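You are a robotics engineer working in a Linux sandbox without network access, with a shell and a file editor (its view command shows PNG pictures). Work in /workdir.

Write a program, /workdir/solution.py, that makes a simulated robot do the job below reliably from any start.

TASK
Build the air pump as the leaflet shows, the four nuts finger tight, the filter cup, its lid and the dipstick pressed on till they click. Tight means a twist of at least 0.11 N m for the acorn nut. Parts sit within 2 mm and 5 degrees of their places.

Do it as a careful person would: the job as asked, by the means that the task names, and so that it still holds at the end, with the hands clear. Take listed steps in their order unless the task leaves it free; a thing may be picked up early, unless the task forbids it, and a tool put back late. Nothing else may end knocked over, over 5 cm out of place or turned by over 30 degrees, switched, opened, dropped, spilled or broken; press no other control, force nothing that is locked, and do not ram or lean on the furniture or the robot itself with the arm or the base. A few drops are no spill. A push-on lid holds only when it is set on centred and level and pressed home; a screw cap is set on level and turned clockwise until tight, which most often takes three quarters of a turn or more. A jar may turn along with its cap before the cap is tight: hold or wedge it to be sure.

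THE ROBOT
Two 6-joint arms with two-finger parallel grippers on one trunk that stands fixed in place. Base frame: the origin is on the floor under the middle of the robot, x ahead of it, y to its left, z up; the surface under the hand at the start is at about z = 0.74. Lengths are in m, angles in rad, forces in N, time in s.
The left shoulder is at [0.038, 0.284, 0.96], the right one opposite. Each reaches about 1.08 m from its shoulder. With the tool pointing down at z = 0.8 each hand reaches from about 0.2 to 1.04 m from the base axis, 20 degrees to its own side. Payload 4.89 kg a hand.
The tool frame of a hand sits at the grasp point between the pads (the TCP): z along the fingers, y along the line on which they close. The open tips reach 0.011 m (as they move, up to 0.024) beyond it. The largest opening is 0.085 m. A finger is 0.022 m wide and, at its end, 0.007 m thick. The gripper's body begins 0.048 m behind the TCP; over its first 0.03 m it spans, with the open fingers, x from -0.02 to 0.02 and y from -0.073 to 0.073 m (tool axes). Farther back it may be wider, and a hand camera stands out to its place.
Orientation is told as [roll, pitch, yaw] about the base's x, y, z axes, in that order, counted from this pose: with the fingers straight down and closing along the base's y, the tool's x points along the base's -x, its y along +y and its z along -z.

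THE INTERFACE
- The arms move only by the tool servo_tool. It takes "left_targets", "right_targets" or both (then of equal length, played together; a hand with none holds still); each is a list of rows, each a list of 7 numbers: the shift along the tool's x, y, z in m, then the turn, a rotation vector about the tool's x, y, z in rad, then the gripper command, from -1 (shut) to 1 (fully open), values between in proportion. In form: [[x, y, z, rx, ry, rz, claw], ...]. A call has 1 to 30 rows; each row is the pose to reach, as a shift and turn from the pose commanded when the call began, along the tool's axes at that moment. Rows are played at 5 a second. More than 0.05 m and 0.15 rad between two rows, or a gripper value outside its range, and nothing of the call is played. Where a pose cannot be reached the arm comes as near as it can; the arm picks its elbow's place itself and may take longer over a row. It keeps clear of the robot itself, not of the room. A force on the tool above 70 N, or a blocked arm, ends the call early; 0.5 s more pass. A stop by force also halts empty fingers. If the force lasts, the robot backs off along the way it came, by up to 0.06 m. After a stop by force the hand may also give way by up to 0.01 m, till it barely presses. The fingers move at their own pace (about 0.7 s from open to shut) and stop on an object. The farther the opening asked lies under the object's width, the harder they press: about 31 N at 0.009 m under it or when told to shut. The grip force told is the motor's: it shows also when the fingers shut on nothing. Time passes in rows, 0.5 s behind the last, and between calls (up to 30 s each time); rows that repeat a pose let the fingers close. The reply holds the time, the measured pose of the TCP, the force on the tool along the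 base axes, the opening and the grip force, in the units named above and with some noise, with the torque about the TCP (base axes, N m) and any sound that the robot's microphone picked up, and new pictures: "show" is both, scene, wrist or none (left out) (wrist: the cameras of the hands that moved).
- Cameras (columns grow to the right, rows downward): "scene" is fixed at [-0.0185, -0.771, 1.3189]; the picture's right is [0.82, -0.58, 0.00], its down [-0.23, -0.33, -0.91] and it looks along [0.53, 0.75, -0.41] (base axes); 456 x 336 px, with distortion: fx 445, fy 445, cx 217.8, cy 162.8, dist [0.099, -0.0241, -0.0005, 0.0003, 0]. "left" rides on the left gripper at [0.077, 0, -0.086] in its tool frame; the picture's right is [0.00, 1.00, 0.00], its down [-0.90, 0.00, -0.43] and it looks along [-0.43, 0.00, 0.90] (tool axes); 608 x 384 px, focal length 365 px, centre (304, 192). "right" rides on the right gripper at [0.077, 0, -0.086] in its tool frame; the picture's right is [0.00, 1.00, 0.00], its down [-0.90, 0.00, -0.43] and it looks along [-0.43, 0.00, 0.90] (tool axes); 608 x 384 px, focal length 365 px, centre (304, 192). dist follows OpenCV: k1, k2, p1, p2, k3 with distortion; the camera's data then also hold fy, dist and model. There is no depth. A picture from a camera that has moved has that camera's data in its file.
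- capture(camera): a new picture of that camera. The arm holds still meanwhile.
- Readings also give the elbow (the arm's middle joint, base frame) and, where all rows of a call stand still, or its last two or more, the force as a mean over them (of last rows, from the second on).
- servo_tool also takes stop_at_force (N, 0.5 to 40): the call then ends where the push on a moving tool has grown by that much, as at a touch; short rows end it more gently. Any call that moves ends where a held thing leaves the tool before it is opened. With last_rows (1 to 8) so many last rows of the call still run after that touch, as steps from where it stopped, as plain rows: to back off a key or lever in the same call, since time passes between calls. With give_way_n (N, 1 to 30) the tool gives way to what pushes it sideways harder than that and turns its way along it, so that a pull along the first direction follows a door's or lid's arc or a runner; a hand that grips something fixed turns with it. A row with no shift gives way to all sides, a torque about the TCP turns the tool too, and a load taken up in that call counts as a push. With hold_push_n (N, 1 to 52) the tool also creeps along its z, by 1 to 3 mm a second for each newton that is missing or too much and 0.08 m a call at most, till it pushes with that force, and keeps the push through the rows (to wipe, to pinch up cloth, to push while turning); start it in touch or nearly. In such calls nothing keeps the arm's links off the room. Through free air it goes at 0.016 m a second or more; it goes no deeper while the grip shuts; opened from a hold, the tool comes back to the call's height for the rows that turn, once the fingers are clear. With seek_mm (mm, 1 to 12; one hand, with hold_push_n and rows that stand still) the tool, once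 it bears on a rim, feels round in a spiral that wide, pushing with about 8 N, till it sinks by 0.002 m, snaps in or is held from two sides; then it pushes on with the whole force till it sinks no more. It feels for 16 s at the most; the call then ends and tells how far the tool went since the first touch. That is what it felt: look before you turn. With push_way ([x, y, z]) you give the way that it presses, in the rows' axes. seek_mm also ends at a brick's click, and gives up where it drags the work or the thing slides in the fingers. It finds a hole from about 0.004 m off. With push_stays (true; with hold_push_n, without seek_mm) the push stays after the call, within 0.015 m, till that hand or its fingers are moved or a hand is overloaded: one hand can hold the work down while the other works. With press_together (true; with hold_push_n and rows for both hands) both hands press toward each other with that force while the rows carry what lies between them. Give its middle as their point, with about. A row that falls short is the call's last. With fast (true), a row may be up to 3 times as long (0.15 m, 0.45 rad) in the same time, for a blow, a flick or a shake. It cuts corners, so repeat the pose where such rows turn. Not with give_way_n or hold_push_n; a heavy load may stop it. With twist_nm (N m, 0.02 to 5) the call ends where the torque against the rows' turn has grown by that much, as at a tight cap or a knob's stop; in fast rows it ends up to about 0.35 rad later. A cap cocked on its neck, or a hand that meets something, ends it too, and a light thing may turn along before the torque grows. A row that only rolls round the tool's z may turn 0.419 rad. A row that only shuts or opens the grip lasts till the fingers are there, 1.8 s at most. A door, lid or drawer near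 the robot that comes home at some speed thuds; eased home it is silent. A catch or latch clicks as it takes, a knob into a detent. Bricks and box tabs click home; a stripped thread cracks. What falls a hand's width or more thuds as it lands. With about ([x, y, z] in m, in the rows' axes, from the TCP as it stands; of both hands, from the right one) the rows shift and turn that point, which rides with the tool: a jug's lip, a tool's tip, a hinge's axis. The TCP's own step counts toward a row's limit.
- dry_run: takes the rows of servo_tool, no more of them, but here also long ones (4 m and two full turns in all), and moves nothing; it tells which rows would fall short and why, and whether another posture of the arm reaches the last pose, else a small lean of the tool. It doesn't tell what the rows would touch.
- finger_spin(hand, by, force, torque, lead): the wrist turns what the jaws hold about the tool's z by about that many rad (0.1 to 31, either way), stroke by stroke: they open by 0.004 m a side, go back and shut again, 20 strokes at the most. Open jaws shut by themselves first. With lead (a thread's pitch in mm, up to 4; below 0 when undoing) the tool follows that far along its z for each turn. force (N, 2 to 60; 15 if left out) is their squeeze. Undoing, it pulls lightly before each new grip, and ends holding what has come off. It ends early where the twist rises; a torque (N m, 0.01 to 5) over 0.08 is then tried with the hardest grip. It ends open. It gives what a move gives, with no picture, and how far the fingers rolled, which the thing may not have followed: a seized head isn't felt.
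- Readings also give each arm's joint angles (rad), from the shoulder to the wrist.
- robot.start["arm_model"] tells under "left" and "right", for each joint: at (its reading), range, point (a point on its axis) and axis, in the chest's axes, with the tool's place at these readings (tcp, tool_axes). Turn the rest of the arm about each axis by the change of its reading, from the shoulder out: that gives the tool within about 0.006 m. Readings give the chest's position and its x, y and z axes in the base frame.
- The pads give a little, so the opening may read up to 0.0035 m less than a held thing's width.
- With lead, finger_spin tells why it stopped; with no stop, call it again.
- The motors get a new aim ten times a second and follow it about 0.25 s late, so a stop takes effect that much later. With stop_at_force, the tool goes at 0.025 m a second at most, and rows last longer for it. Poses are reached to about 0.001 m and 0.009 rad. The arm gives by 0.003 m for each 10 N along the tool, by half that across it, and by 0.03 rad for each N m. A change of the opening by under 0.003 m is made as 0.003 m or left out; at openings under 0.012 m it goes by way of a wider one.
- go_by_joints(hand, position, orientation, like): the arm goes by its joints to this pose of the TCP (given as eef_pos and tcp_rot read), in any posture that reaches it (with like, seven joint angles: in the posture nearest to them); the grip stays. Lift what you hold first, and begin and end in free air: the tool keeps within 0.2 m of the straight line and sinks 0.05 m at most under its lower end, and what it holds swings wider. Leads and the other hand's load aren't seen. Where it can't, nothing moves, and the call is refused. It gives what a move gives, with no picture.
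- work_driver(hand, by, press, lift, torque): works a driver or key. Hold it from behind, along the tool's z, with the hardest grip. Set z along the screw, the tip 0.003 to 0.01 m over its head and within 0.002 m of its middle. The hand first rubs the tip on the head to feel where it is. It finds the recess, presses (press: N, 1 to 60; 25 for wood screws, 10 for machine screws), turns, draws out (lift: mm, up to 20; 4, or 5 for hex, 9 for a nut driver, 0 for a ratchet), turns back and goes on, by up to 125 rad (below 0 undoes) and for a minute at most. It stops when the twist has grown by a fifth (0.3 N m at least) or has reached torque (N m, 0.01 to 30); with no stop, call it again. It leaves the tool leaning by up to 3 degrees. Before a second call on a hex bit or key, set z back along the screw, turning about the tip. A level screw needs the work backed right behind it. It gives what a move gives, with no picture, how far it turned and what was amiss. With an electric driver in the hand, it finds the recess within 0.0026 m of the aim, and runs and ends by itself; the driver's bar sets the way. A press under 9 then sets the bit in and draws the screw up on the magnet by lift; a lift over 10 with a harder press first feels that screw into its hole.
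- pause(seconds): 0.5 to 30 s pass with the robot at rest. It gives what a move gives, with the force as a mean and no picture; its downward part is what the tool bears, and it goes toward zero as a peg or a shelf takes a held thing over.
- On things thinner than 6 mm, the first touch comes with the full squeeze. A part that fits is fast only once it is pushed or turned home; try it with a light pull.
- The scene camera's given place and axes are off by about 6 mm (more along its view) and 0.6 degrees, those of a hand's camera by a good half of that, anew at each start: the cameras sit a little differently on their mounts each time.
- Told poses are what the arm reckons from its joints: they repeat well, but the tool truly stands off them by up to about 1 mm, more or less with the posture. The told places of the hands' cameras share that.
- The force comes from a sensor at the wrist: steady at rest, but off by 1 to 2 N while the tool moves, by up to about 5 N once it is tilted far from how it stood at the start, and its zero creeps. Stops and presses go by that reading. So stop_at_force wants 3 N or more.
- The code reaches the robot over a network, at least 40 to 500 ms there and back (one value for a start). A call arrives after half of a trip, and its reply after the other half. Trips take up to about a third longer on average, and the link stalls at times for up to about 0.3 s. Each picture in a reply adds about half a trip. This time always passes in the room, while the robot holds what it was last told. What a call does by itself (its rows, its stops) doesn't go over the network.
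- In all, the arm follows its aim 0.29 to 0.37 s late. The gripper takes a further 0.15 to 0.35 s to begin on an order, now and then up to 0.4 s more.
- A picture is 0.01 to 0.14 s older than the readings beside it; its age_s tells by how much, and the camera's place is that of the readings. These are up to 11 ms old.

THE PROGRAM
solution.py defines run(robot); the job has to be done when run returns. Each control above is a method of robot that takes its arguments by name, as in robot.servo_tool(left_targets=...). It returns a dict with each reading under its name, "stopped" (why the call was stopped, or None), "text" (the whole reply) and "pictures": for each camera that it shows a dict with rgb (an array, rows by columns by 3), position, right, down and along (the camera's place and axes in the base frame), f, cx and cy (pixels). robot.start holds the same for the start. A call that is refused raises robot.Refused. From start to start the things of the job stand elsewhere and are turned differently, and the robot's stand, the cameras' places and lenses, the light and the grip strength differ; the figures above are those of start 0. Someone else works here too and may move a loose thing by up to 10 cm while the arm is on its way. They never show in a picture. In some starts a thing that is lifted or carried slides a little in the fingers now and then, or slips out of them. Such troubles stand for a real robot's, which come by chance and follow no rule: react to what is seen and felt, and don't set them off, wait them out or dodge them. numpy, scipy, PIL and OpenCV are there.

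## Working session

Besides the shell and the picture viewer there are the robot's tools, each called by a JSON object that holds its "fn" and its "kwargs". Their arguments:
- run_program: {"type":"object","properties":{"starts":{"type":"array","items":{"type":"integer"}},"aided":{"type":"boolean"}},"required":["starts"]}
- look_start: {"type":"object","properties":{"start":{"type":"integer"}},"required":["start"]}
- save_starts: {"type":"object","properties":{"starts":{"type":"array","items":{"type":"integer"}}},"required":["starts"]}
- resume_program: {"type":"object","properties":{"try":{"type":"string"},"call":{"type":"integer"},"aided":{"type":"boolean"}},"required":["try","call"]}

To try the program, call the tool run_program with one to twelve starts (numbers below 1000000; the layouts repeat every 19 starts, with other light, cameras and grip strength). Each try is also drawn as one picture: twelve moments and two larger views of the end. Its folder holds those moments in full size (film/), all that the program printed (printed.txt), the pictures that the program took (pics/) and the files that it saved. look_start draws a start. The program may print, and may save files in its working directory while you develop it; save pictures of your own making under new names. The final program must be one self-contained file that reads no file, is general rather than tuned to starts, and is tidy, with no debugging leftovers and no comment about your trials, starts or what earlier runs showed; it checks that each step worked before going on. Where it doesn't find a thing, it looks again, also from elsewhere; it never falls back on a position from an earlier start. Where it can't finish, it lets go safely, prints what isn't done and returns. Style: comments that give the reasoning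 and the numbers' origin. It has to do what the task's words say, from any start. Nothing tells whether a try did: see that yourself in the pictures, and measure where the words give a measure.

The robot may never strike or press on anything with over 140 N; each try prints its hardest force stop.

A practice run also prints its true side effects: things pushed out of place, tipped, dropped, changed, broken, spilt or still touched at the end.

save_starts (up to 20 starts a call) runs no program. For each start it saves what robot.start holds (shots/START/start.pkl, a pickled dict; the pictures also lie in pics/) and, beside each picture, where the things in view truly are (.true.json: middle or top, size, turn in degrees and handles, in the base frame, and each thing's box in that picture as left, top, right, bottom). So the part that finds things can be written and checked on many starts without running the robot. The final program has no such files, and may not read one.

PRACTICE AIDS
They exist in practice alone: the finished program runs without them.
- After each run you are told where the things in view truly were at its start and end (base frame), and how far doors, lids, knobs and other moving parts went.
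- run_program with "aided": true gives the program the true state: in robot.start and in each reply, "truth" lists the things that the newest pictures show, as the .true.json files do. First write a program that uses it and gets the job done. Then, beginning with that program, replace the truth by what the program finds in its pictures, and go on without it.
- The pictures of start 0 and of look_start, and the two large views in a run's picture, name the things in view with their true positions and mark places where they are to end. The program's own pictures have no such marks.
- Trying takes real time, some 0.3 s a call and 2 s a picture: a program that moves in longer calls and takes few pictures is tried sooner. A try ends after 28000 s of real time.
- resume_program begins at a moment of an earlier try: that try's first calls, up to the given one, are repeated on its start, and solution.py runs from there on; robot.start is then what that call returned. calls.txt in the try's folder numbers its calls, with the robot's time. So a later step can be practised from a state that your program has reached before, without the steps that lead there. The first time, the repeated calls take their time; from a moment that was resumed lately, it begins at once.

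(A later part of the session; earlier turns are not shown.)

```bash
cd /workdir && cat src/f_grasps.py
```

```text
# ---------------------------------------------------------------------------------------------
# Choosing how to take a part and how to set it down
# ---------------------------------------------------------------------------------------------
FROM_ABOVE = np.array([[0, 1, 0], [1, 0, 0], [0, 0, -1.0]])     # the tool in a part's frame, closing along its x
STEEPEST = 64 * DEG     # a hand that leans more has its wrist on the bench


@dataclasses.dataclass
class Hold:
    """A way to hold a part: the tool's pose in the part's frame, and the opening on it."""
    tool: np.ndarray
    width: float
    cost: float
    rough: bool = False     # the part will turn in the closing fingers, so its pose there is not known
    pinch: bool = False     # the finger tips are pressed on the top that the part lies on


@dataclasses.dataclass
class Transfer:
    arm: Arm
    hold: Hold
    opening: float          # before the grip
    goal: np.ndarray        # the part's pose when it is let go
    cost: float


@dataclasses.dataclass
class Seat:
    """Where a part is to end. It meets what guides it `entry` mm above that."""
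    kind: Kind
    frame: np.ndarray
    entry: float
    span: float                              # mm between finger tips that press on its top
    clicks: bool = False
    leans: tuple = (0, 9, -9, 18, -18)       # degrees between the hand and the part's axis

    def raised(self, height):
        return shifted(self.frame, height * MM * UP)


def hold_at(waist, axes, width, across, depth, cost, **how):
    """The hold that has the waist `depth` mm from the finger tips and `across` mm off the pads' middle."""
    place = waist - axes @ (across * MM, 0, tip_reach(width * MM) - depth * MM)
    return Hold(pose(place, axes), width * MM, cost, **how)


def holds_of(kind, leans):
    """The holds of a kind with the hand at these angles (degrees) to its axis, the surest first."""
    grips = [(0, kind.width)] + ([(90, kind.crosswise)] if kind.crosswise else [])
    if kind.turns == 1:
        grips.append((180, kind.width))
    holds = []
    for (spin, width), lean, offset, (rank, depth) in itertools.product(
            grips, leans, (0, 0.5, -0.5, 1, -1), enumerate(kind.depths)):
        # Off its middle, a plate is taken farther along its edge, and a small part farther out on the pads.
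        along, across = (24 * offset * kind.width / width, 0) if kind.width > 50 else (0, 5 * offset)
        spun = turn(z=spin * DEG)
        holds.append(hold_at(spun @ (0, along * MM, kind.waist * MM), spun @ turn(x=lean * DEG) @ FROM_ABOVE,
                             width, across, depth, 0.5 * rank + 1.5 * abs(offset) + 3 * (width > 80)))
    return sorted(holds, key=lambda hold: hold.cost)


def pinches_of(kind):
    """Holds for a thin part that lies flat on a top, good for a short way only.

    Level finger tips ride up over so low an edge. With the hand leaning a little, one corner of
    each pad gets right down to the top, and the part is taken just inside these corners.
    """
    offsets = (0, 12, -12) if kind.width > 50 else (0,)
    return [hold_at(np.array([0, offset, 0.4 + 1.5 * abs(np.sin(lean * DEG))]) * MM, turn(x=lean * DEG) @ FROM_ABOVE,
                    kind.width, -9.5 * np.sign(lean), 0, 3 + abs(offset) / 8 + abs(lean) / 8, pinch=True)
            for lean in (8, -8, 18, -18) for offset in offsets]


def rough_holds(part):
    """Holds that are not square to a part, for one that lies too close to something for a true hold."""
    kind, holds = part.kind, []
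    # What the fingers may take: its corners, the height of its middle, and its width. Both in mm.
    stubby = part.lying and kind.height < 0.03
    handles = [(kind.shape.corners, kind.height / MM / 2 if stubby else kind.waist, kind.width)]
    if kind is DIPSTICK and part.lying:
        handles.append((lathe((3.8, 0), (3.8, 8)) * MM, 3, 3.8))       # the end of its rod
    for (corners, middle, size), side, lean, cant in itertools.product(
            handles, np.arange(0, 360, 10) * DEG, np.arange(-54, 55, 9) * DEG, (0, 12, -12)):
        axes = tool_axes(side, lean) @ turn(x=cant * DEG)
        width = np.ptp(corners @ part.frame[:3, :3].T @ axes[:, 1]) / MM
        if width < min(80, 1.6 * size):
            cost = 4 + width / size + abs(lean) + abs(cant) / 8 + 2 * (size < 5)
            # A leaning hand takes the part with the lower half of its pads, to keep their corners off the bench.
            holds += [hold_at(middle * MM * UP, part.frame[:3, :3].T @ axes, width, across - 7 * axes[2, 0], depth,
                              cost - depth / 8 + abs(across) / 5, rough=True)
                      for across in (0, 5, -5) for depth in (4, 2)]
    return sorted(holds, key=lambda hold: hold.cost)


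def depth_of(kind, hold):
    """How far the tool has to draw back till its finger tips are clear of the part."""
    return tip_reach(hold.width) - apply(inverse(hold.tool), kind.shape.corners)[:, 2].min()


def cheapest(arm, tools, openings, solids, bound=np.inf, origin=None):
    """The cost and number of the tool pose with least against it.

    That is an awkward arm, a long turn from the `origin`, a leaning hand and little room. The cost
    is inf if no pose can be had at all the openings for less than `bound`.
    """
    start = None if origin is None else arm.joints(origin)
    tools = np.array(tools)
    leans, cants = np.arccos(np.clip(-tools[:, 2, 2], -1, 1)), np.abs(tools[:, 2, 1])
    # Unless there is no other way, the two fingers are to reach down about equally far.
    costs = np.array([2 * lean ** 2 + 0.6 * arm.strain(tool, start) + 4 * (cant > 0.25)
                      if lean < STEEPEST and cant < 0.55 else np.inf
                      for tool, lean, cant in zip(tools, leans, cants)])
    hands = [gripper_balls(round(opening, 4)) for opening in openings]
    # For each group: the least room, ample room, and the cost of lacking it. The fingers have little margin to give up.
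    groups = ([(fingers, max(0, solids.slack - 1.5 * MM), 3 * MM, 0.25) for fingers, _, _ in hands]
              + [(links, 0, 12 * MM, 0.5) for _, links, _ in hands] + [(hands[0][2], 0, 12 * MM, 1.0)])
    for balls, least, ample, weight in groups:
        alive = np.flatnonzero(costs < bound)
        if len(alive):
            room = solids.clearance(moved_balls(tools[alive], balls)) - least
            costs[alive] += np.where(room < 0, np.inf, weight * np.maximum(0, 1 - room / ample))
    for number in np.argsort(costs):
        # The arm also has to be able to come and go.
        tool = tools[number]
        if costs[number] < bound and all(
                arm.clearance(near, [], solids) > 0.005 and solids.clearance(moved_balls(near, hands[0][2])) > 0
                for near in (tool, backed(tool, 0.02), backed(tool, 0.04), shifted(tool, 0.025 * UP))):
            if arm.escape(backed(tool, 0.04), tool[2, 3] + 0.24, hands[0][2:], solids):
                return costs[number], number
    return np.inf, None


def best_pick(arm, part, hold, solids, bound):
    """The cheapest of a hold's equal turns on a part as it lies: the cost, the turned hold, the opening."""
    best = np.inf, hold, OPEN
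    turned = hold.tool[None] if hold.rough else part.kind.same_turns @ hold.tool
    # The margin is that between each pad and the part, before they close.
    for margin, extra in ((6 * MM, 0), (3 * MM, 0.8))[hold.pinch:]:
        opening = min(OPEN, hold.width + 2 * margin)
        cost, number = cheapest(arm, part.frame @ turned, (opening, hold.width), solids, min(bound, best[0]) - extra)
        if number is not None:
            best = cost + extra, dataclasses.replace(hold, tool=turned[number]), opening
    return best


def best_place(arm, hold, goals, solids, bound=np.inf, origin=None):
    """The cheapest of some poses to let a held part go at, and its cost."""
    cost, number = cheapest(arm, goals @ hold.tool, (min(OPEN, hold.width + 7 * MM), hold.width), solids, bound, origin)
    return cost, None if number is None else goals[number]


def release_pose(arm, hold, seat, solids, origin=None):
    """The cost of bringing a part to its seat with a hold, and the lowest pose down to which the hand can go along."""
    for height in (*range(8), *range(8, 80, 4)):
        if height < max(seat.entry - 4.5, seat.entry / 2):      # far enough down its guides to drop straight
            cost, goal = best_place(arm, hold, seat.raised(height) @ seat.kind.same_turns, solids, origin=origin)
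            if goal is not None:
                return cost + min(1.0, height / 8), goal
    return np.inf, None


class Planner:
    """The ways to bring one part nearer to its seat. Each gives a Transfer, or None if it cannot be done."""

    def __init__(self, bench, arms, part, seat, slack=0.0):
        self.bench, self.arms, self.seat, self.kind = bench, arms, seat, part.kind
        self.origin, self.solids = part.waist, bench.solids([part])
        self.squeezed = bench.solids([part], slack=slack)       # what the hand keeps clear of as it takes the part

    def transfer(self, part, holds, place):
        """A cheap way to take the part with one of the holds; `place` gives the cost and pose of letting it go.

        The first arm is preferred. The surest holds come first, so the search ends after a few finds.
        """
        best, finds = Transfer(None, None, OPEN, None, np.inf), 0
        for hold, (rank, arm) in itertools.product(holds, enumerate(self.arms)):
            if hold.cost >= best.cost - 0.3 or finds == 12:
                break
            cost = hold.cost + 0.6 * rank
            pick_cost, turned, opening = best_pick(arm, part, hold, self.squeezed, best.cost - cost)
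            if pick_cost < np.inf:
                place_cost, goal = place(arm, turned, part.frame @ turned.tool)
                finds += goal is not None
                if cost + pick_cost + place_cost < best.cost:
                    best = Transfer(arm, turned, opening, goal, cost + pick_cost + place_cost)
        return best if finds else None

    def spots(self):
        """Roomy spots on the bench, from which an arm can take the part on to its seat; the nearest first."""
        def reaches(arm, point):
            return any(arm.joints(pose(point + 0.03 * UP, tool_axes(side))) is not None for side in (0, np.pi))

        seat = self.seat.frame[:3, 3]
        arms = [arm for arm in self.arms if reaches(arm, seat)]
        spots = np.array([self.bench.spot(x, y) for x in range(-170, 101, 15) for y in range(-540, 451, 15)
                          if x < 60 or abs(y) > 140])       # behind the pump it gets tight as that grows
        room = self.solids.distances(spots + 5 * MM * UP)[1:].min(0) - self.kind.width * MM / 2
        costs = (np.linalg.norm(spots - self.origin, axis=1) + np.linalg.norm(spots - seat, axis=1)
                 + 12 * np.maximum(0, 0.06 - room))
        chosen = []
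        for index in np.argsort(costs):
            spot = spots[index]
            if (room[index] > 0.025 and len(chosen) < 12 and all(math.dist(spot, other) > 0.05 for other in chosen)
                    and any(reaches(arm, spot * 1.03) for arm in arms)):
                chosen.append(spot)
        return chosen

    def set_down(self, choices, arm, hold, origin):
        """The cost and pose of the best place on the bench; `choices` are stacks of poses, the likeliest first."""
        # A finger's corner may reach the bench first; the part then drops these last millimetres.
        steepest = min(choices[0] @ hold.tool, key=lambda tool: tool[2, 2])
        hand = moved_balls(steepest, np.vstack(gripper_balls(hold.width)))
        drop = max(0.6 * MM, self.bench.height + 0.2 * MM - (hand[:, 2] - hand[:, 3]).min())
        best = np.inf, None
        for number, goals in enumerate(choices if drop < 3.5 * MM else ()):
            extra = 0.1 * number + drop / (3 * MM)
            cost, goal = best_place(arm, hold, pose(drop * UP) @ goals, self.solids, best[0] - extra, origin)
            if goal is not None:
                best = cost + extra, shifted(goal, -drop * UP)
        return best

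    def to_seat(self, part):
        holds = holds_of(self.kind, self.seat.leans)
        if self.kind is NUT:        # to be turned, it is held by two flats on the tool's axis
            holds = [hold for hold in holds if hold.width < 15 * MM and np.hypot(*hold.tool[:2, 3]) < 0.1 * MM]
        return self.transfer(part, holds,
                             lambda arm, hold, origin: release_pose(arm, hold, self.seat, self.solids, origin))

    def leads_on(self, goal):
        """Whether a part that is put down at this pose can be taken on from there."""
        part = Part(self.kind, goal)
        return self.kind is not self.seat.kind or self.to_seat(part) or part.lying and self.to_stand(part)

    def to_stand(self, part):
        """Puts a part where it is easily taken again: upright, on a rack if thin, on its side if upside down."""
        def distance(goals):
            return math.dist(Part(kind, goals[0]).waist[:2], self.origin[:2])

        kind = self.kind
        if kind.thin:
            holds = sorted(pinches_of(kind) + holds_of(kind, range(-63, 64, 9)), key=lambda hold: hold.cost)
            choices = [rack @ kind.same_turns for rack in self.bench.racks(kind)
                       if self.solids.clearance(moved_balls(shifted(rack, 2 * MM * UP), kind.balls)) > 0]
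            choices.sort(key=distance)
        else:
            # To turn a part, the hand takes it leaning one way and lets it go leaning the other way.
            leans = (135, 126, 144, 117, 108) if part.upturned else (54, 45, 36) if part.lying else (0, 9, 18, 27, 36)
            holds = holds_of(kind, sorted({*leans, *np.negative(leans)}, key=lambda lean: leans.index(abs(lean))))
            rest, turns = (ON_SIDE, kind.same_turns) if part.upturned else (UPRIGHT, [np.eye(4)])
            yaws = np.arange(0, 360, 20) * DEG
            choices = [np.array([kind.resting(rest, spot, yaw) @ same for yaw in yaws for same in turns])
                       for spot in self.spots]
        if kind is DIPSTICK and not part.upturned:      # it cannot stand on its rod
            return None
        choices = [goals for goals in choices if distance(goals) > 0.01 or part.frame[2, 2] < 0.99]
        for _ in range(6):
            transfer = choices and self.transfer(part, holds, functools.partial(self.set_down, choices))
            if not transfer:
                break
            if self.leads_on(transfer.goal):
                return transfer
            choices = [goals for goals in choices if math.dist(goals[0][:2, 3], transfer.goal[:2, 3]) > 0.04]
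        return None

    def to_open_spot(self, part):
        """Moves a part, as it rests, to where the hand has room to take it on, or just out of another one's way."""
        holds = holds_of(self.kind, range(-126, 127, 9)) + rough_holds(part)
        holds = list(itertools.islice((hold for hold in holds if any(
            best_pick(arm, part, hold, self.squeezed, np.inf)[0] < np.inf for arm in self.arms)), 60))
        # To take a lying part on, the hand leans toward its top; the easiest such postures are tried first.
        options = [(min(arm.strain(pose(spot, tool_axes(way + side * np.pi, (0.5 - side) * 80 * DEG)))
                        for arm in self.arms for side in (0, 1)) + 0.15 * number, way, spot)
                   for number, spot in enumerate(self.spots if holds else ()) for way in np.arange(0, 360, 45) * DEG]
        for _, way, spot in sorted(options, key=lambda option: option[0])[:40]:
            goal = self.kind.resting(part.frame[:3, :3], spot, way - bearing(part.frame[:3, 2]))
            transfer = self.transfer(part, holds, functools.partial(self.set_down, [goal[None]]))
            if transfer and (self.leads_on(goal) or self.to_stand(Part(self.kind, goal))):
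                return transfer
        return None
```

```bash
cd /workdir && sed -n 1,330p src/g_job.py
```

```text
# ---------------------------------------------------------------------------------------------
# The job
# ---------------------------------------------------------------------------------------------
BENCH_HEIGHT = 0.74     # as the task tells it; the pump's fit corrects it
PITCH = 1.25            # mm: the studs are M8
THREAD = 7.5            # mm that a nut goes down from where the thread takes it
PATIENCE = 1500         # s for one part, some twenty times what it takes if all goes well
PUSHES = (14, 23, 34)   # push fits take 6 to 30 N, and the sensor may be off by a few


class Job:
    def __init__(self, robot):
        self.robot = robot
        self.arms = [Arm(robot, "left"), Arm(robot, "right")]
        self.bench = None
        self.busy = None            # the arm that is over the bench
        self.held = None            # the part in its fingers
        self.hold = None
        self.last_seen = None       # where to look first for the part that is wanted
        self.astray = None          # the kind of a part that has left its place and is not accounted for
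        self.hemmed = []            # the parts that lie behind the flywheel
        self.tight = False          # whether the nut in work has been run down tight

    # ----- moving and looking -----------------------------------------------------------------
    def solids(self, without=()):
        if self.bench is None:      # nothing on the bench is as high as the hands are at the start
            return Solids([block(pose(), (150, 2000), (-2000, 2000), (0, 1045))])
        return self.bench.solids(without)

    def use(self, arm):
        """Parks the other arm beside the bench, so that the two never meet."""
        for other in self.arms:
            if other is not arm and self.busy in (other, None):
                other.travel(pose((0.35, 0.7 * other.side, 1.12), tool_axes(np.pi)), self.solids())
        self.busy = arm

    def look(self, arm, target, distance, tilt=15, earlier=(), without=()):
        """A view of a point, from about `tilt` degrees off the vertical and from another side than the earlier ones."""
        self.use(arm)
        solids, hand = self.solids(), arm.hand
        screens = self.solids(without)
        options, now = [], arm.joints(arm.aim)
        for side, slant, farther in itertools.product(np.arange(0, 360, 30) * DEG, (0, 15, 30, 45), (0, 0.05, 0.11)):
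            axes = tool_axes(side, (slant - 25.45) * DEG)
            camera = pose(axes=axes) @ arm.mount
            # The point is put a little above the picture's middle, clear of the fingers.
            sight = camera[:3, :3] @ unit(np.array([0, -0.1, 1]))
            tool = pose(target - (distance + farther) * sight - camera[:3, 3], axes)
            if arm.joints(tool) is not None:
                alike = sum(max(0, 1 - angle_between(sight, target - view.eye) / (35 * DEG)) for view in earlier)
                options.append((abs(slant - tilt) / 30 + 12 * farther + arm.strain(tool, now) + 4 * alike, tool))
        options.sort(key=lambda option: option[0])
        probes = target + 0.008 * np.array([(0, 0, 0), (1, 0, 0), (-1, 0, 0), (0, 1, 0), (0, -1, 0)])
        for hidden_allowed in (0, 2, 5):
            for _, tool in options:
                hidden = screens.hide((tool @ arm.mount)[:3, 3], probes).sum() if hidden_allowed < 5 else 0
                if (hidden <= hidden_allowed and arm.clearance(tool, hand, solids) > 0.008
                        and arm.path(arm.aim, tool, solids)):
                    arm.travel(tool, solids)
                    return arm.picture()
        return None

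    def nearest_arms(self, point):
        return sorted(self.arms, key=lambda arm: np.linalg.norm(apply(arm.mirror, arm.shoulder) - point)
                      - 0.15 * (arm is self.busy))

    def glance(self, target, distance, **how):
        """A list with the view of the first arm that can take it."""
        for arm in self.nearest_arms(target):
            view = self.look(arm, target, distance, **how)
            if view:
                return [view.mask_fingers()]
        return []

    # ----- getting to know the bench ----------------------------------------------------------
    def find_pump(self):
        """The pump's pose to a few mm, from high above."""
        body = Shape([prism(slab(114, 140, 1, 0, x=-11), 6.3), prism(slab(74, 100, 12, 6), 80)])
        for x, y in ((0.55, 0.1), (0.8, 0.15), (0.55, -0.3), (0.55, 0.45), (0.35, 0), (0.8, -0.3)):
            for view in self.glance(np.array([x, y, BENCH_HEIGHT]), 0.52, tilt=0):
                tries = []
                for pixel in peaks(cv2.blur(view.paint("pump blue"), (91, 91)), 0.15, 61, 3):
                    spot = view.on_level(pixel, BENCH_HEIGHT + 0.02) - 0.02 * UP
                    for yaw in np.arange(-30, 31, 6) * DEG:
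                        frame = view.centred(body, pose(spot, turn(z=yaw)), "pump blue")
                        for _ in range(2):
                            frame[:3, 3] = view.on_level(view.pixels(view.slide(PUMP, frame, 30)[:3, 3]), BENCH_HEIGHT)
                        frame = fit(PUMP, frame, [view], (0.01, 0.01, 0.005, 0, 0, 0.1))
                        tries.append((view.support(PUMP, frame), frame))
                score, frame = max(tries, key=lambda scored: scored[0], default=(0, None))
                if score > 0.55:
                    return frame
        raise Failed("the pump is nowhere to be seen")

    def survey(self):
        """Measures the pump, both cameras' mounts, the fittings and the loose parts."""
        self.bench = Bench(self.find_pump())
        views = []
        for arm in self.nearest_arms(self.bench.spot(0, 0)):
            own, agreement = [], 0
            for tilt in (15, 30, 30, 30, 45, 45):
                own += filter(None, [self.look(arm, self.bench.spot(0, 0, 142), 0.25, tilt, own)])
                if len(own) >= 4:
                    pump, mount = calibrate(PUMP, self.bench.pump, own)
                    agreement = np.median([min(view.support(finger_shape(view.gap), view.tool),
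                                               view.support(PUMP, pump)) for view in own])
                    if agreement > 0.7:     # a true fit has about 0.8 of its edges borne out
                        break
            if agreement < 0.5:
                raise Failed(f"the {arm.name} camera does not show the pump as it should be")
            arm.mount = mount
            if views:
                shift = self.bench.pump[:3, 3] - pump[:3, 3]
                arm.rebase(shift)
                for view in own:
                    view.tool, view.camera = shifted(view.tool, shift), shifted(view.camera, shift)
            else:
                self.bench = Bench(pump)
            for x, y in ((-130, 130), (60, 130), (60, 380), (-130, 380)):
                own += filter(None, [self.look(arm, self.bench.spot(x, y * arm.side), 0.36, 0)])
            views += [view.mask_fingers() for view in own]
        if not self.bench.measure_fittings(views):
            raise Failed("the board with the plates or the strip with the washers is not to be seen")
        self.bench.loose = self.bench.recognise(views, KINDS)
        # What is still missing may be hidden, and would be in the way there.
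        self.search(lambda: not any(map(self.bench.lacking, KINDS)), 6)
        self.hemmed = list(filter(self.bench.behind_flywheel, self.bench.loose))

    def search(self, done, most=None):
        """Looks round where a part was last and then all over the bench, till `done` says so."""
        bench = self.bench
        near = bench.spot(0, 0) if self.last_seen is None else np.array([*self.last_seen[:2], bench.height])
        spots = [bench.spot(x, y) for x, y in itertools.product((-120, 95), (0, -150, 150, -310, 310, -470, 450))]
        spots.sort(key=lambda spot: math.dist(spot, near))
        looks = [(near, 0.26, 0), (near, 0.22, 30)] if math.dist(near, bench.spot(0, 0)) > 0.06 else []
        looks += [(spot, 0.28, 0) for spot in spots] + [(spot, 0.22, 30) for spot in spots]
        views = []
        for target, distance, tilt in looks[:most]:
            if done():
                break
            views += self.glance(target, distance, tilt=tilt, earlier=views[-1:] if tilt else ())
            bench.loose += bench.recognise(views[-2:], KINDS, bench.loose)

    def find(self, kind):
        """The loose parts of a kind. If the first search shows none, it may have been knocked over."""
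        def parts():
            return [part for part in self.bench.loose if part.kind is kind]

        self.search(parts, 6)
        if not parts() and kind not in self.bench.fallen:
            self.bench.fallen.add(kind)
            self.search(parts)
        if not parts():     # something else may be listed where it lies, so the list is made anew
            self.bench.loose, self.bench.wary = [], False
            self.search(lambda: not any(map(self.bench.lacking, KINDS)))
        if not parts():
            raise Failed(f"no {kind.name} is to be seen")
        return parts()

    def trace(self, seat):
        """Looks for the part that has gone astray; tells whether it has dropped onto its seat."""
        bench, kind = self.bench, self.astray
        lacking = bench.lacking(kind)
        bench.fallen.add(kind)
        at_seat = kind is seat.kind and math.dist(self.last_seen[:2], seat.frame[:2, 3]) < 0.05
        if at_seat:
            if self.seen_on(Part(kind, seat.frame), seat):
                return True
            # It may lie on what is built so far, or on the studs.
            top = max([DECK] + [bench.local(apply(part.frame, part.kind.shape.bodies[0]))[:, 2].max()
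                                for part in bench.built if part.kind.width > 50])
            levels = (top, STUD_TOP, (top + STUD_TOP) / 2) if kind.width > 50 else (top,)
            views = self.glance(bench.spot(0, 0, top + 10), 0.2, tilt=0)
            bench.loose += bench.recognise(views, [kind], bench.loose, levels)
        self.search(lambda: bench.lacking(kind) < lacking)
        if at_seat and kind is WASHER and bench.lacking(kind) == lacking:
            # Among the head's edges this is easily imagined, so it is believed only if nothing else is left.
            tip, views = seat.raised(seat.entry), []
            for tilt in (0, 30, 30):
                views += self.glance(tip[:3, 3], 0.16, tilt=tilt, earlier=views)
            bench.loose += hanging(tip, views)
        self.astray = None
        return False

    def update(self, part, views):
        """Measures a loose part anew; one that the last view does not show is struck from the list."""
        others = [other for other in self.bench.loose if other is not part]
        found = self.bench.measure(part.kind, part.frame, views, self.solids([part]))
        if len(views) == 1:
            # At first sight from near by, other ways of lying are weighed too.
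            rivals = self.bench.recognise(views, [part.kind], others)
            found = max([found] + [rival for rival in rivals if clash(rival, part)], key=score_of)
        else:
            # The arm is off by up to 1 mm, differently in each posture, so the latest view has the last word.
            found.frame = fit(part.kind.shape, found.frame, views[-1:], (MM, MM, 0, 0, 0, 0), (4, 3, 2, 1, 1),
                              views[-1].camera[:3, :3])
        shown = judge(part.kind, found.frame, views[-1:], known=len(views) > 1) > 0.8 * SURE
        if not shown or any(clash(found, other) for other in others):
            self.bench.loose = others + self.bench.recognise(views[-1:], [part.kind], others)
            if len(self.bench.loose) == len(others):        # unlisted, it would be in the way unawares
                self.astray = part.kind
            raise Mishap(f"the {part.kind.name} is not where it was")
        part.frame, part.score = found.frame, found.score

    # ----- taking and putting down ------------------------------------------------------------
    def choose(self, parts, seat, slack=0.0):
        """Which of these parts to take, how, and whether straight to the seat."""
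        arms = sorted(self.arms, key=lambda arm: arm is not self.busy)
        for way in (Planner.to_seat, Planner.to_stand, Planner.to_open_spot):
            for part in sorted(parts, key=lambda part: part.lying):
                if part.kind is seat.kind or way is Planner.to_open_spot:
                    transfer = way(Planner(self.bench, arms, part, seat, slack), part)
                    if transfer:
                        return transfer, part, way is Planner.to_seat
        return None, parts[0], False

    def fetch(self, seat):
        """Takes a part for a seat; gives the pose to put it down at if it cannot go straight there."""
        # What lies behind the flywheel is brought out first, while the pump is low and leaves the arm room.
        self.hemmed = [part for part in self.hemmed if part in self.bench.loose and self.bench.behind_flywheel(part)]
        transfer, part, _ = self.choose(self.hemmed or self.find(seat.kind), seat)
        self.last_seen = part.waist
        arms = [transfer.arm] if transfer else self.nearest_arms(part.waist)
        view = next(filter(None, (self.look(arm, part.waist, 0.16 + part.kind.width * MM / 2, without=[part])
                                  for arm in arms)), None)
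        if view is None:
            raise Mishap(f"no camera can be brought to the {part.kind.name}")
        self.update(part, [view.mask_fingers()])
        transfer, part, straight = self.choose([part], seat)
        near = sorted((other for other in self.bench.loose if math.dist(other.waist, part.waist) < 0.08),
                      key=lambda other: math.dist(other.waist, part.waist))
        # Else what lies closest to it has to go first, or at last the hand gives up its safety margins.
        for parts, slack in ((near[1:], 0), (near, 2 * MM), (near, 4 * MM), (near, 6 * MM)):
            if parts and transfer is None:
                transfer, part, straight = self.choose(parts, seat, slack)
        if transfer is None and part in self.hemmed:
            self.hemmed.remove(part)
            raise Mishap(f"the {part.kind.name} has to stay where it lies for now")
        if transfer is None:
            raise Failed(f"there is no way to grip the {seat.kind.name} where it lies")
        self.use(transfer.arm)
        self.take(part, transfer, view)
        return None if straight else transfer.goal

    def take(self, part, transfer, first_view):
        """Looks at a part once more from just above, grips it and lifts it."""
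        arm, hold, kind = transfer.arm, transfer.hold, part.kind
        arm.opening = transfer.opening
        depth, planned = depth_of(kind, hold), part.frame @ hold.tool
        arm.travel(backed(planned, max(0.04, depth + 0.02)), self.solids())
        self.update(part, [first_view, arm.picture().mask_fingers()])
        tool = part.frame @ hold.tool
        if len(line(planned, tool, 8 * MM, 16 * DEG)) > 2:      # the way there was found free only as planned
            raise Mishap(f"the {kind.name} lies otherwise than it seemed")
        arm.settle(backed(tool, depth + 3 * MM))
        # The finger tips reach farther as they close.
        growth = tip_reach(hold.width) - tip_reach(transfer.opening)
        fingers = gripper_balls(hold.width)[0]
        skimming = self.solids([part]).clearance(moved_balls(shifted(tool, -2.5 * MM * UP), fingers)) < 0
        if hold.pinch:
            arm.feel((depth + growth + 6 * MM) * tool[:3, 2], 3, step=MM)
            touched = True
        else:
            touched = arm.feel((depth + 3 * MM) * tool[:3, 2], 5)
        if touched and (tool[:3, 3] - arm.measured[:3, 3]) @ tool[:3, 2] > 2 * MM:
            raise Mishap(f"a finger met something over the {kind.name}")
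        if hold.width < 6 * MM:         # the very end of a rod would shoot out of the closing fingers
            arm.feel(12 * MM * part.frame[:3, 2], 4, step=MM)
        elif hold.pinch:
            arm.press(4)        # keeps the tips down; a harder push flicks the part away
        elif touched and growth > 1.2 * MM:
            arm.play([backed(arm.aim, growth - 0.7 * MM)])
        elif not touched and part.lying and hold.width < 18 * MM and skimming:
            # So low a part is taken by little more than the pads' corners, and every millimetre counts.
            arm.feel(-2.5 * MM * UP, 3, step=MM)
        # The pads give by up to 3.5 mm, and a part may turn in them to its narrowest.
        widths = [hold.width] + [kind.width * MM] * hold.rough + [NUT.crosswise * MM] * (kind is NUT)
        arm.grip(min(widths) - 10 * MM)
        if not (min(widths) + arm.opening) / 2 < arm.gap < max(widths) + 2 * MM:
            raise Mishap(f"the fingers did not close on the {kind.name}")
        # The pads have drawn the part to their middle.
        gripped = inverse(arm.measured) @ part.frame
        gripped[1, 3] -= apply(gripped, kind.waist * MM * UP)[1]
        self.bench.loose.remove(part)
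        self.held, self.hold = part, dataclasses.replace(hold, tool=inverse(gripped), width=arm.gap)
        self.astray, arm.load = kind, moved_balls(gripped, kind.balls)
        if hold.pinch:
            arm.move(shifted(arm.aim, 6 * MM * UP), step=0.6 * MM)
        arm.move(shifted(arm.aim, 0.025 * UP))

    def still_held(self):
        """Empty fingers close on to the opening asked, 10 mm under the part's width."""
        return self.held is not None and self.busy.gap > (self.hold.width + self.busy.opening) / 2

    def look_in_hand(self):
        """Measures how the part sits in the fingers, since it may have slid on the way."""
        arm, kind = self.busy, self.held.kind
        view = arm.picture().mask_fingers()
        arm.unloaded = np.array(arm.reading("mean force"))
        if not self.still_held():
            raise Mishap(f"the {kind.name} has slipped out of the fingers")
        if not self.hold.rough:
            frame = in_fingers(kind, view.tool @ inverse(self.hold.tool), view)
            self.hold = dataclasses.replace(self.hold, tool=inverse(frame) @ view.tool)

    def let_go(self):
        """Opens just enough and rises clear of the part."""
        arm, rise = self.busy, depth_of(self.held.kind, self.hold) + 8 * MM
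        arm.grip(self.hold.width + 7 * MM)
        self.held, arm.load = None, None
        arm.move(shifted(arm.aim, rise * UP))

    def put_down(self, goal):
        """Sets the held part down by feel, where it is to rest at this pose."""
        arm, part = self.busy, self.held
        above = shifted(goal, 0.014 * UP)
        arm.travel(above @ self.hold.tool, self.solids())
        self.look_in_hand()
        arm.settle(above @ self.hold.tool)
        arm.feel(-0.02 * UP, 4)
        if (arm.measured @ inverse(self.hold.tool))[2, 3] > goal[2, 3] + 7 * MM and goal is not part.frame:
            raise Mishap(f"the {part.kind.name} does not get down to the bench")
        part.frame = goal
        self.last_seen, self.astray = part.waist, None
        self.bench.loose.append(part)
        self.let_go()

    def recover(self):
        """Frees the hand after a mishap; a part that it still holds is put back where it lay."""
        arm = self.busy
```

```bash
cd /workdir && sed -n 331,621p src/g_job.py
```

```text
        arm.ease(8)         # the sensor alone may be off by 5 N
        if self.held and not self.still_held():
            self.last_seen, self.held, arm.load = arm.measured[:3, 3], None, None
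        else:
            arm.shunned.append(arm.bound_for)
        if not self.held:
            arm.grip(max(arm.opening, arm.gap + 6 * MM))
        arm.retreat()
        if self.held:
            self.put_down(self.held.frame)

    # ----- setting in -------------------------------------------------------------------------
    def bring(self, goal):
        """Carries the held part to a tool pose over the pump.

        It goes low over the bench and rises only beside the pump, so that it has not far to fall
        if it slips on the way. What falls on the pump's near side may bounce off the bench's edge.
        """
        def exposure(*ends):
            """The heights over the lowest way, summed over the rows; on the near side they count double."""
            paths = [arm.path(a, b, solids) for a, b in zip(ends, ends[1:])]
            return np.inf if None in paths else sum(
                max(0, tool[2, 3] - floor - 0.03) * (1 + (self.bench.local(tool[:3, 3])[0] < -30))
                for legs in paths for tool in rows_of(legs))

        arm, solids = self.busy, self.solids()
        hand = arm.hand
        floor = self.bench.height + goal[2, 3] - moved_balls(goal, np.vstack(hand))[:, 2].min()
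        feet = []
        for out, side, height in itertools.product(
                (0.085, 0.1, 0.12, 0.15, 0.19), np.arange(0, 360, 22.5) * DEG, (0.035, 0.06)):
            foot = pose((*(goal[:3, 3] + out * heading(side))[:2], floor + height), goal[:3, :3])
            # Farther out, higher up and toward the bench's near edge are each a little worse.
            cost = math.dist(foot[:3, 3], arm.aim[:3, 3]) + 2 * out + 2 * height + 0.12 * max(0, -np.cos(side))
            feet.append((cost, foot))
        ways, tried = [(exposure(arm.aim, goal), [goal])], []
        for _, foot in sorted(feet, key=lambda foot: foot[0]) if arm.aim[2, 3] < goal[2, 3] - 0.02 else ():
            if len(tried) < 7 and all(math.dist(foot[:3, 3], other[:3, 3]) > 0.03 for other in tried) and all(
                    arm.clearance(shifted(foot, up * UP), hand, solids) > 0.01
                    for up in np.arange(0, goal[2, 3] - foot[2, 3], 0.02)):
                tried.append(foot)
                ways.append((exposure(arm.aim, foot, goal), [foot, goal]))
        for stop in min(ways, key=lambda way: way[0])[1]:
            arm.travel(stop, solids)

    def set_in(self, seat):
        """Brings the held part over its seat and lowers it by feel; tells whether the hand can go along all the way."""
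        arm = self.busy
        # The part never sits in the fingers quite as planned. The last way is felt, so it may be a little tighter.
        tight = self.bench.solids(slack=1.5 * MM)
        for _ in range(3):
            _, goal = release_pose(arm, self.hold, seat, self.solids(), arm.aim)
            if goal is None:
                _, goal = release_pose(arm, self.hold, seat, tight, arm.aim)
            if goal is None:
                break
            over = pose(seat.raised(seat.entry + 12)[:3, 3], goal[:3, :3])
            self.bring(over @ self.hold.tool)
            self.look_in_hand()
            if best_place(arm, self.hold, goal[None], tight)[1] is None:
                continue
            arm.settle(over @ self.hold.tool)
            if self.lower(seat, goal):
                return goal[2, 3] < seat.frame[2, 3] + 2.5 * MM
            arm.move(over @ self.hold.tool)
        raise Mishap(f"the {seat.kind.name} does not go onto its seat")

    def lower(self, seat, goal):
        """Feels the held part down to a pose; tells whether it got far enough."""
        def lacking():
            return (arm.measured @ inverse(self.hold.tool))[2, 3] - goal[2, 3]

        arm = self.busy
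        # A nut stops on the start of the thread, and what clicks stops 4 mm over its seat.
        enough = (seat.entry - 1 if seat.kind is NUT else 5.5 if seat.clicks else 1.5) * MM
        for _ in range(3):
            before = lacking()
            arm.feel(-(before + 1.5 * MM) * UP, 5)
            if lacking() < enough or lacking() > before - 1.5 * MM:
                break
        if seat.kind is NUT:
            enough += 2.5 * MM
        elif not seat.clicks:       # once it is well on its guides, it may be the hand that has met something
            enough = np.clip((seat.raised(seat.entry) - goal)[2, 3] / 2, enough, 0.015)
        if lacking() > enough and seat.kind is not NUT:
            arm.press(10, seek_mm=3)
            arm.ease()
        if not self.still_held():
            raise Mishap(f"the {seat.kind.name} has slipped out of the fingers")
        return lacking() < enough

    def screw_on(self, way):
        """Runs a nut `way` mm down its stud, till the twist is well over the 0.11 N m that count as tight."""
        arm = self.busy
        self.held, arm.load = None, None
        for _ in range(6):
            # Each call ends with the fingers open.
            arm.note(self.robot.finger_spin(hand=arm.name, by=20, force=20, torque=0.2, lead=PITCH))
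            arm.aim, arm.opening, arm.sureness = arm.measured, arm.gap, 0
            way -= PITCH * arm.reply["fingers rolled"] / (2 * np.pi)
            reason = str(arm.reply["stopped"])
            self.tight = "torque asked" in reason and way < 1.5     # a twist before that is not yet the washer
            if self.tight or "nothing" in reason:
                break
        arm.move(shifted(arm.aim, 0.025 * UP))

    def push_home(self):
        """Pushes harder step by step, till there is a click or the fingers slide down the part."""
        arm = self.busy
        clicks, floor = arm.clicks, arm.measured[2, 3] - 8 * MM
        for force in PUSHES:
            arm.press(force)
            if arm.clicks > clicks or arm.measured[2, 3] < floor:
                break
        arm.ease()

    def hover(self, part, seat, holds, height):
        """Brings an empty hand over a part on its seat; gives the way down to the handiest of the holds, if any."""
        solids = self.solids([part])
        plans = [(*release_pose(arm, hold, seat, solids), arm, hold) for arm in self.arms for hold in holds]
        _, goal, arm, hold = min(plans, key=lambda plan: plan[0] - 0.5 * (plan[2] is self.busy))
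        if goal is None:
            return None
        self.use(arm)
        arm.opening = hold.width
        over = pose(seat.raised(height)[:3, 3], goal[:3, :3]) @ hold.tool
        arm.travel(over, self.solids())
        arm.shunned.append(over)        # if this does not do it, the next try comes from another side
        arm.tare()
        return (goal @ hold.tool)[:3, 3] - over[:3, 3]

    def tamp(self, part, seat):
        """Presses a part home with the finger tips on its top."""
        kind = seat.kind
        top = kind.shape.bodies[0 if kind is HEAD else -1][:, 2].max() * UP
        holds = [hold_at(top, turn(x=lean * DEG) @ FROM_ABOVE, seat.span, 0, -11 * abs(np.sin(lean * DEG)), 0)
                 for lean in (0, 9, -9, 18, -18, 27, -27)]
        way = self.hover(part, seat, holds, min(seat.entry, 60) + 10)
        if way is not None:
            arm, over = self.busy, self.busy.aim
            arm.feel(way - 2.5 * MM * UP, 8)
            if seat.clicks:
                self.push_home()
            arm.move(over)

    def tighten(self, part, seat):
        """Screws down a nut that is on its stud but not tight, as one that slipped right onto it."""
        # At this depth the pads have its flats wherever it is on the thread, and can follow it down.
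        way = self.hover(part, seat, [hold_at(NUT.waist * MM * UP, FROM_ABOVE, 22, 0, 1, 0)], 30)
        if way is not None:
            if self.busy.feel(way, 5):
                raise Mishap("a finger met something over the nut")
            self.screw_on((part.frame - seat.frame)[2, 3] / MM - 1.5)      # its height is seen to about 1.5 mm

    def seen_on(self, part, seat):
        """Whether pictures show the part on its seat; if so, its pose is set to what they show."""
        kind, views, top = seat.kind, [], apply(seat.frame, seat.kind.height * UP)
        inward = turn(z=bearing(self.bench.pump[:3, 3] - top))
        heights = (0, THREAD) if kind is NUT else (0,)
        spreads = (0.001, 0.001, 0.002, 0.02, 0.02, 0.3 if kind is NUT else 0.01)
        for tilt in (30, 15, 30):
            for view in self.glance(top, 0.17, tilt=tilt, earlier=views, without=[part]):
                for shape in pump_above(self.bench.local(top)[2]):
                    view.mask(shape, self.bench.pump)
                views.append(view)
                frame = max((fit(kind.shape, seat.raised(height), views, spreads) for height in heights),
                            key=lambda frame: judge(kind, frame, views))
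                off = inverse(seat.frame) @ frame
                # Parts on their seats score 0.4 to 0.9, empty seats 0.25 at most. But the head's round
                # corner looks like the outer half of a washer, so there the inner half has to show.
                shown = judge(kind, frame, views) > 0.32 and (
                    kind is not WASHER or view.support(HALF_WASHER, pose(frame[:3, 3], inward)) > 0.4)
                # Heights are seen less surely than places, and a part that hangs on its guides is far higher.
                if (shown and np.hypot(*off[:2, 3]) < 2 * MM and -3 < off[2, 3] / MM < heights[-1] + 3
                        and angle_between(off[:3, 2], UP) < 4 * DEG):
                    part.frame = frame
                    return True
        return False

    def clicks(self):
        return sum(arm.clicks for arm in self.arms)

    def fasten(self, seat):
        """Sets the held part on its seat, screws or pushes it home and lets it go."""
        self.last_seen, clicks = seat.frame[:3, 3], self.clicks()
        down = self.set_in(seat)
        if seat.kind is NUT:
            self.screw_on(THREAD)
            return
        if down and seat.clicks and self.clicks() == clicks:
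            self.push_home()
            self.hold.tool = inverse(seat.frame) @ self.busy.aim        # the fingers may have slid down it
        self.let_go()

    def confirm(self, seat, clicks):
        """Fastens a part that is not fast or does not sit, and gives its pose once pictures show that it is on."""
        def fast():
            return self.tight if seat.kind is NUT else not seat.clicks or self.clicks() > clicks

        part = Part(seat.kind, seat.frame)
        self.bench.built.append(part)
        for attempt in range(4):
            if seat.kind is not NUT and (attempt or not fast()):
                self.tamp(part, seat)
            if self.seen_on(part, seat):
                if fast():
                    self.astray = None
                    return part.frame
                if seat.kind is NUT:
                    self.tighten(part, seat)
            elif attempt:
                raise Mishap(f"the {seat.kind.name} is not on its seat")
        raise Failed(f"the {seat.kind.name} is on, but not fast")

    def time(self):
        return max(arm.reply["time_s"] for arm in self.arms)

    def install(self, seat):
        """Gets a part onto a seat, by way of the bench where needed; gives its pose there."""
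        self.last_seen, self.tight, self.bench.wary = None, False, True
        troubled, done, clicks, begun = False, len(self.bench.built), self.clicks(), self.time()
        for arm in self.arms:
            arm.shunned.clear()
        for _ in range(30):         # a pinch often needs several tries
            try:
                if troubled:
                    self.recover()
                    troubled = False
                if self.time() > begun + PATIENCE:
                    break
                if not (self.astray and self.trace(seat)):
                    stopover = self.fetch(seat)
                    if stopover is not None:
                        self.put_down(stopover)
                        continue
                    self.fasten(seat)
                return self.confirm(seat, clicks)
            except (Mishap, self.robot.Refused) as mishap:
                print(f"Trying again: {mishap}.")
                del self.bench.built[done:]
                troubled = True
        raise Failed(f"the {seat.kind.name} could not be fitted")

    def build(self):
        """The leaflet's steps. Heights are those of the parts' undersides over the bench."""
        def at(x, y, z, base=None):
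            middle = self.bench.spot(0, 0) if base is None else base[:3, 3]
            return pose((*middle[:2], self.bench.height), self.bench.pump[:3, :3]) @ pose(np.array([x, y, z]) * MM)

        def stack(kind, z):
            return self.install(Seat(kind, at(0, 0, z), STUD_TOP - z, 44))

        stack(BASE_GASKET, DECK)
        stack(CYLINDER, 86)
        stack(COPPER_GASKET, 146)
        valve_plate = stack(VALVE_PLATE, 148)
        self.install(Seat(INTAKE_VALVE, at(0, POCKET, 151, valve_plate), 5, 0))
        self.install(Seat(OUTLET_VALVE, at(0, -POCKET, 151, valve_plate), 5, 0))
        stack(HEAD_GASKET, 156)
        head = stack(HEAD, 157.5)
        for x, y in STUDS:
            self.install(Seat(WASHER, at(x, y, 183.5), STUD_TOP - 183.5, 10))
        for x, y in STUDS:
            self.install(Seat(NUT, at(x, y, 185.1), STUD_TOP - 185.1, 0, leans=(0,)))
        cup = self.install(Seat(CUP, at(0, SPIGOT, 183.5, head), 7.5, 28, clicks=True))
        self.install(Seat(ELEMENT, at(0, 0, 192.5, cup), 9.5, 14))
        self.install(Seat(LID, at(0, 0, 193.5, cup), 22, 15, clicks=True))
        # The hand has to lean away from the cylinder; this way round its camera sees the rod from the side.
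        self.install(Seat(DIPSTICK, at(TUBE, 0, 15.2), 46, 0, clicks=True, leans=(-27, -36, -45, -54)))

    def withdraw(self):
        """Puts down what is still held and takes the hands away."""
        try:
            if self.held:
                self.recover()
            self.use(None)
        except (Mishap, self.robot.Refused) as trouble:
            print(f"The hands stay where they are: {trouble}.")


def run(robot):
    job = Job(robot)
    try:
        job.survey()
        job.build()
        print("The pump is built.")
    except Exception as trouble:        # whatever it is, the hands have to let go and get clear
        built = [part.kind for part in job.bench.built] if job.bench else []
        print(f"Stopped: {trouble}.")
        print("Not fitted: " + ", ".join(kind.name for kind in KINDS if built.count(kind) < kind.count) + ".")
    job.withdraw()
```

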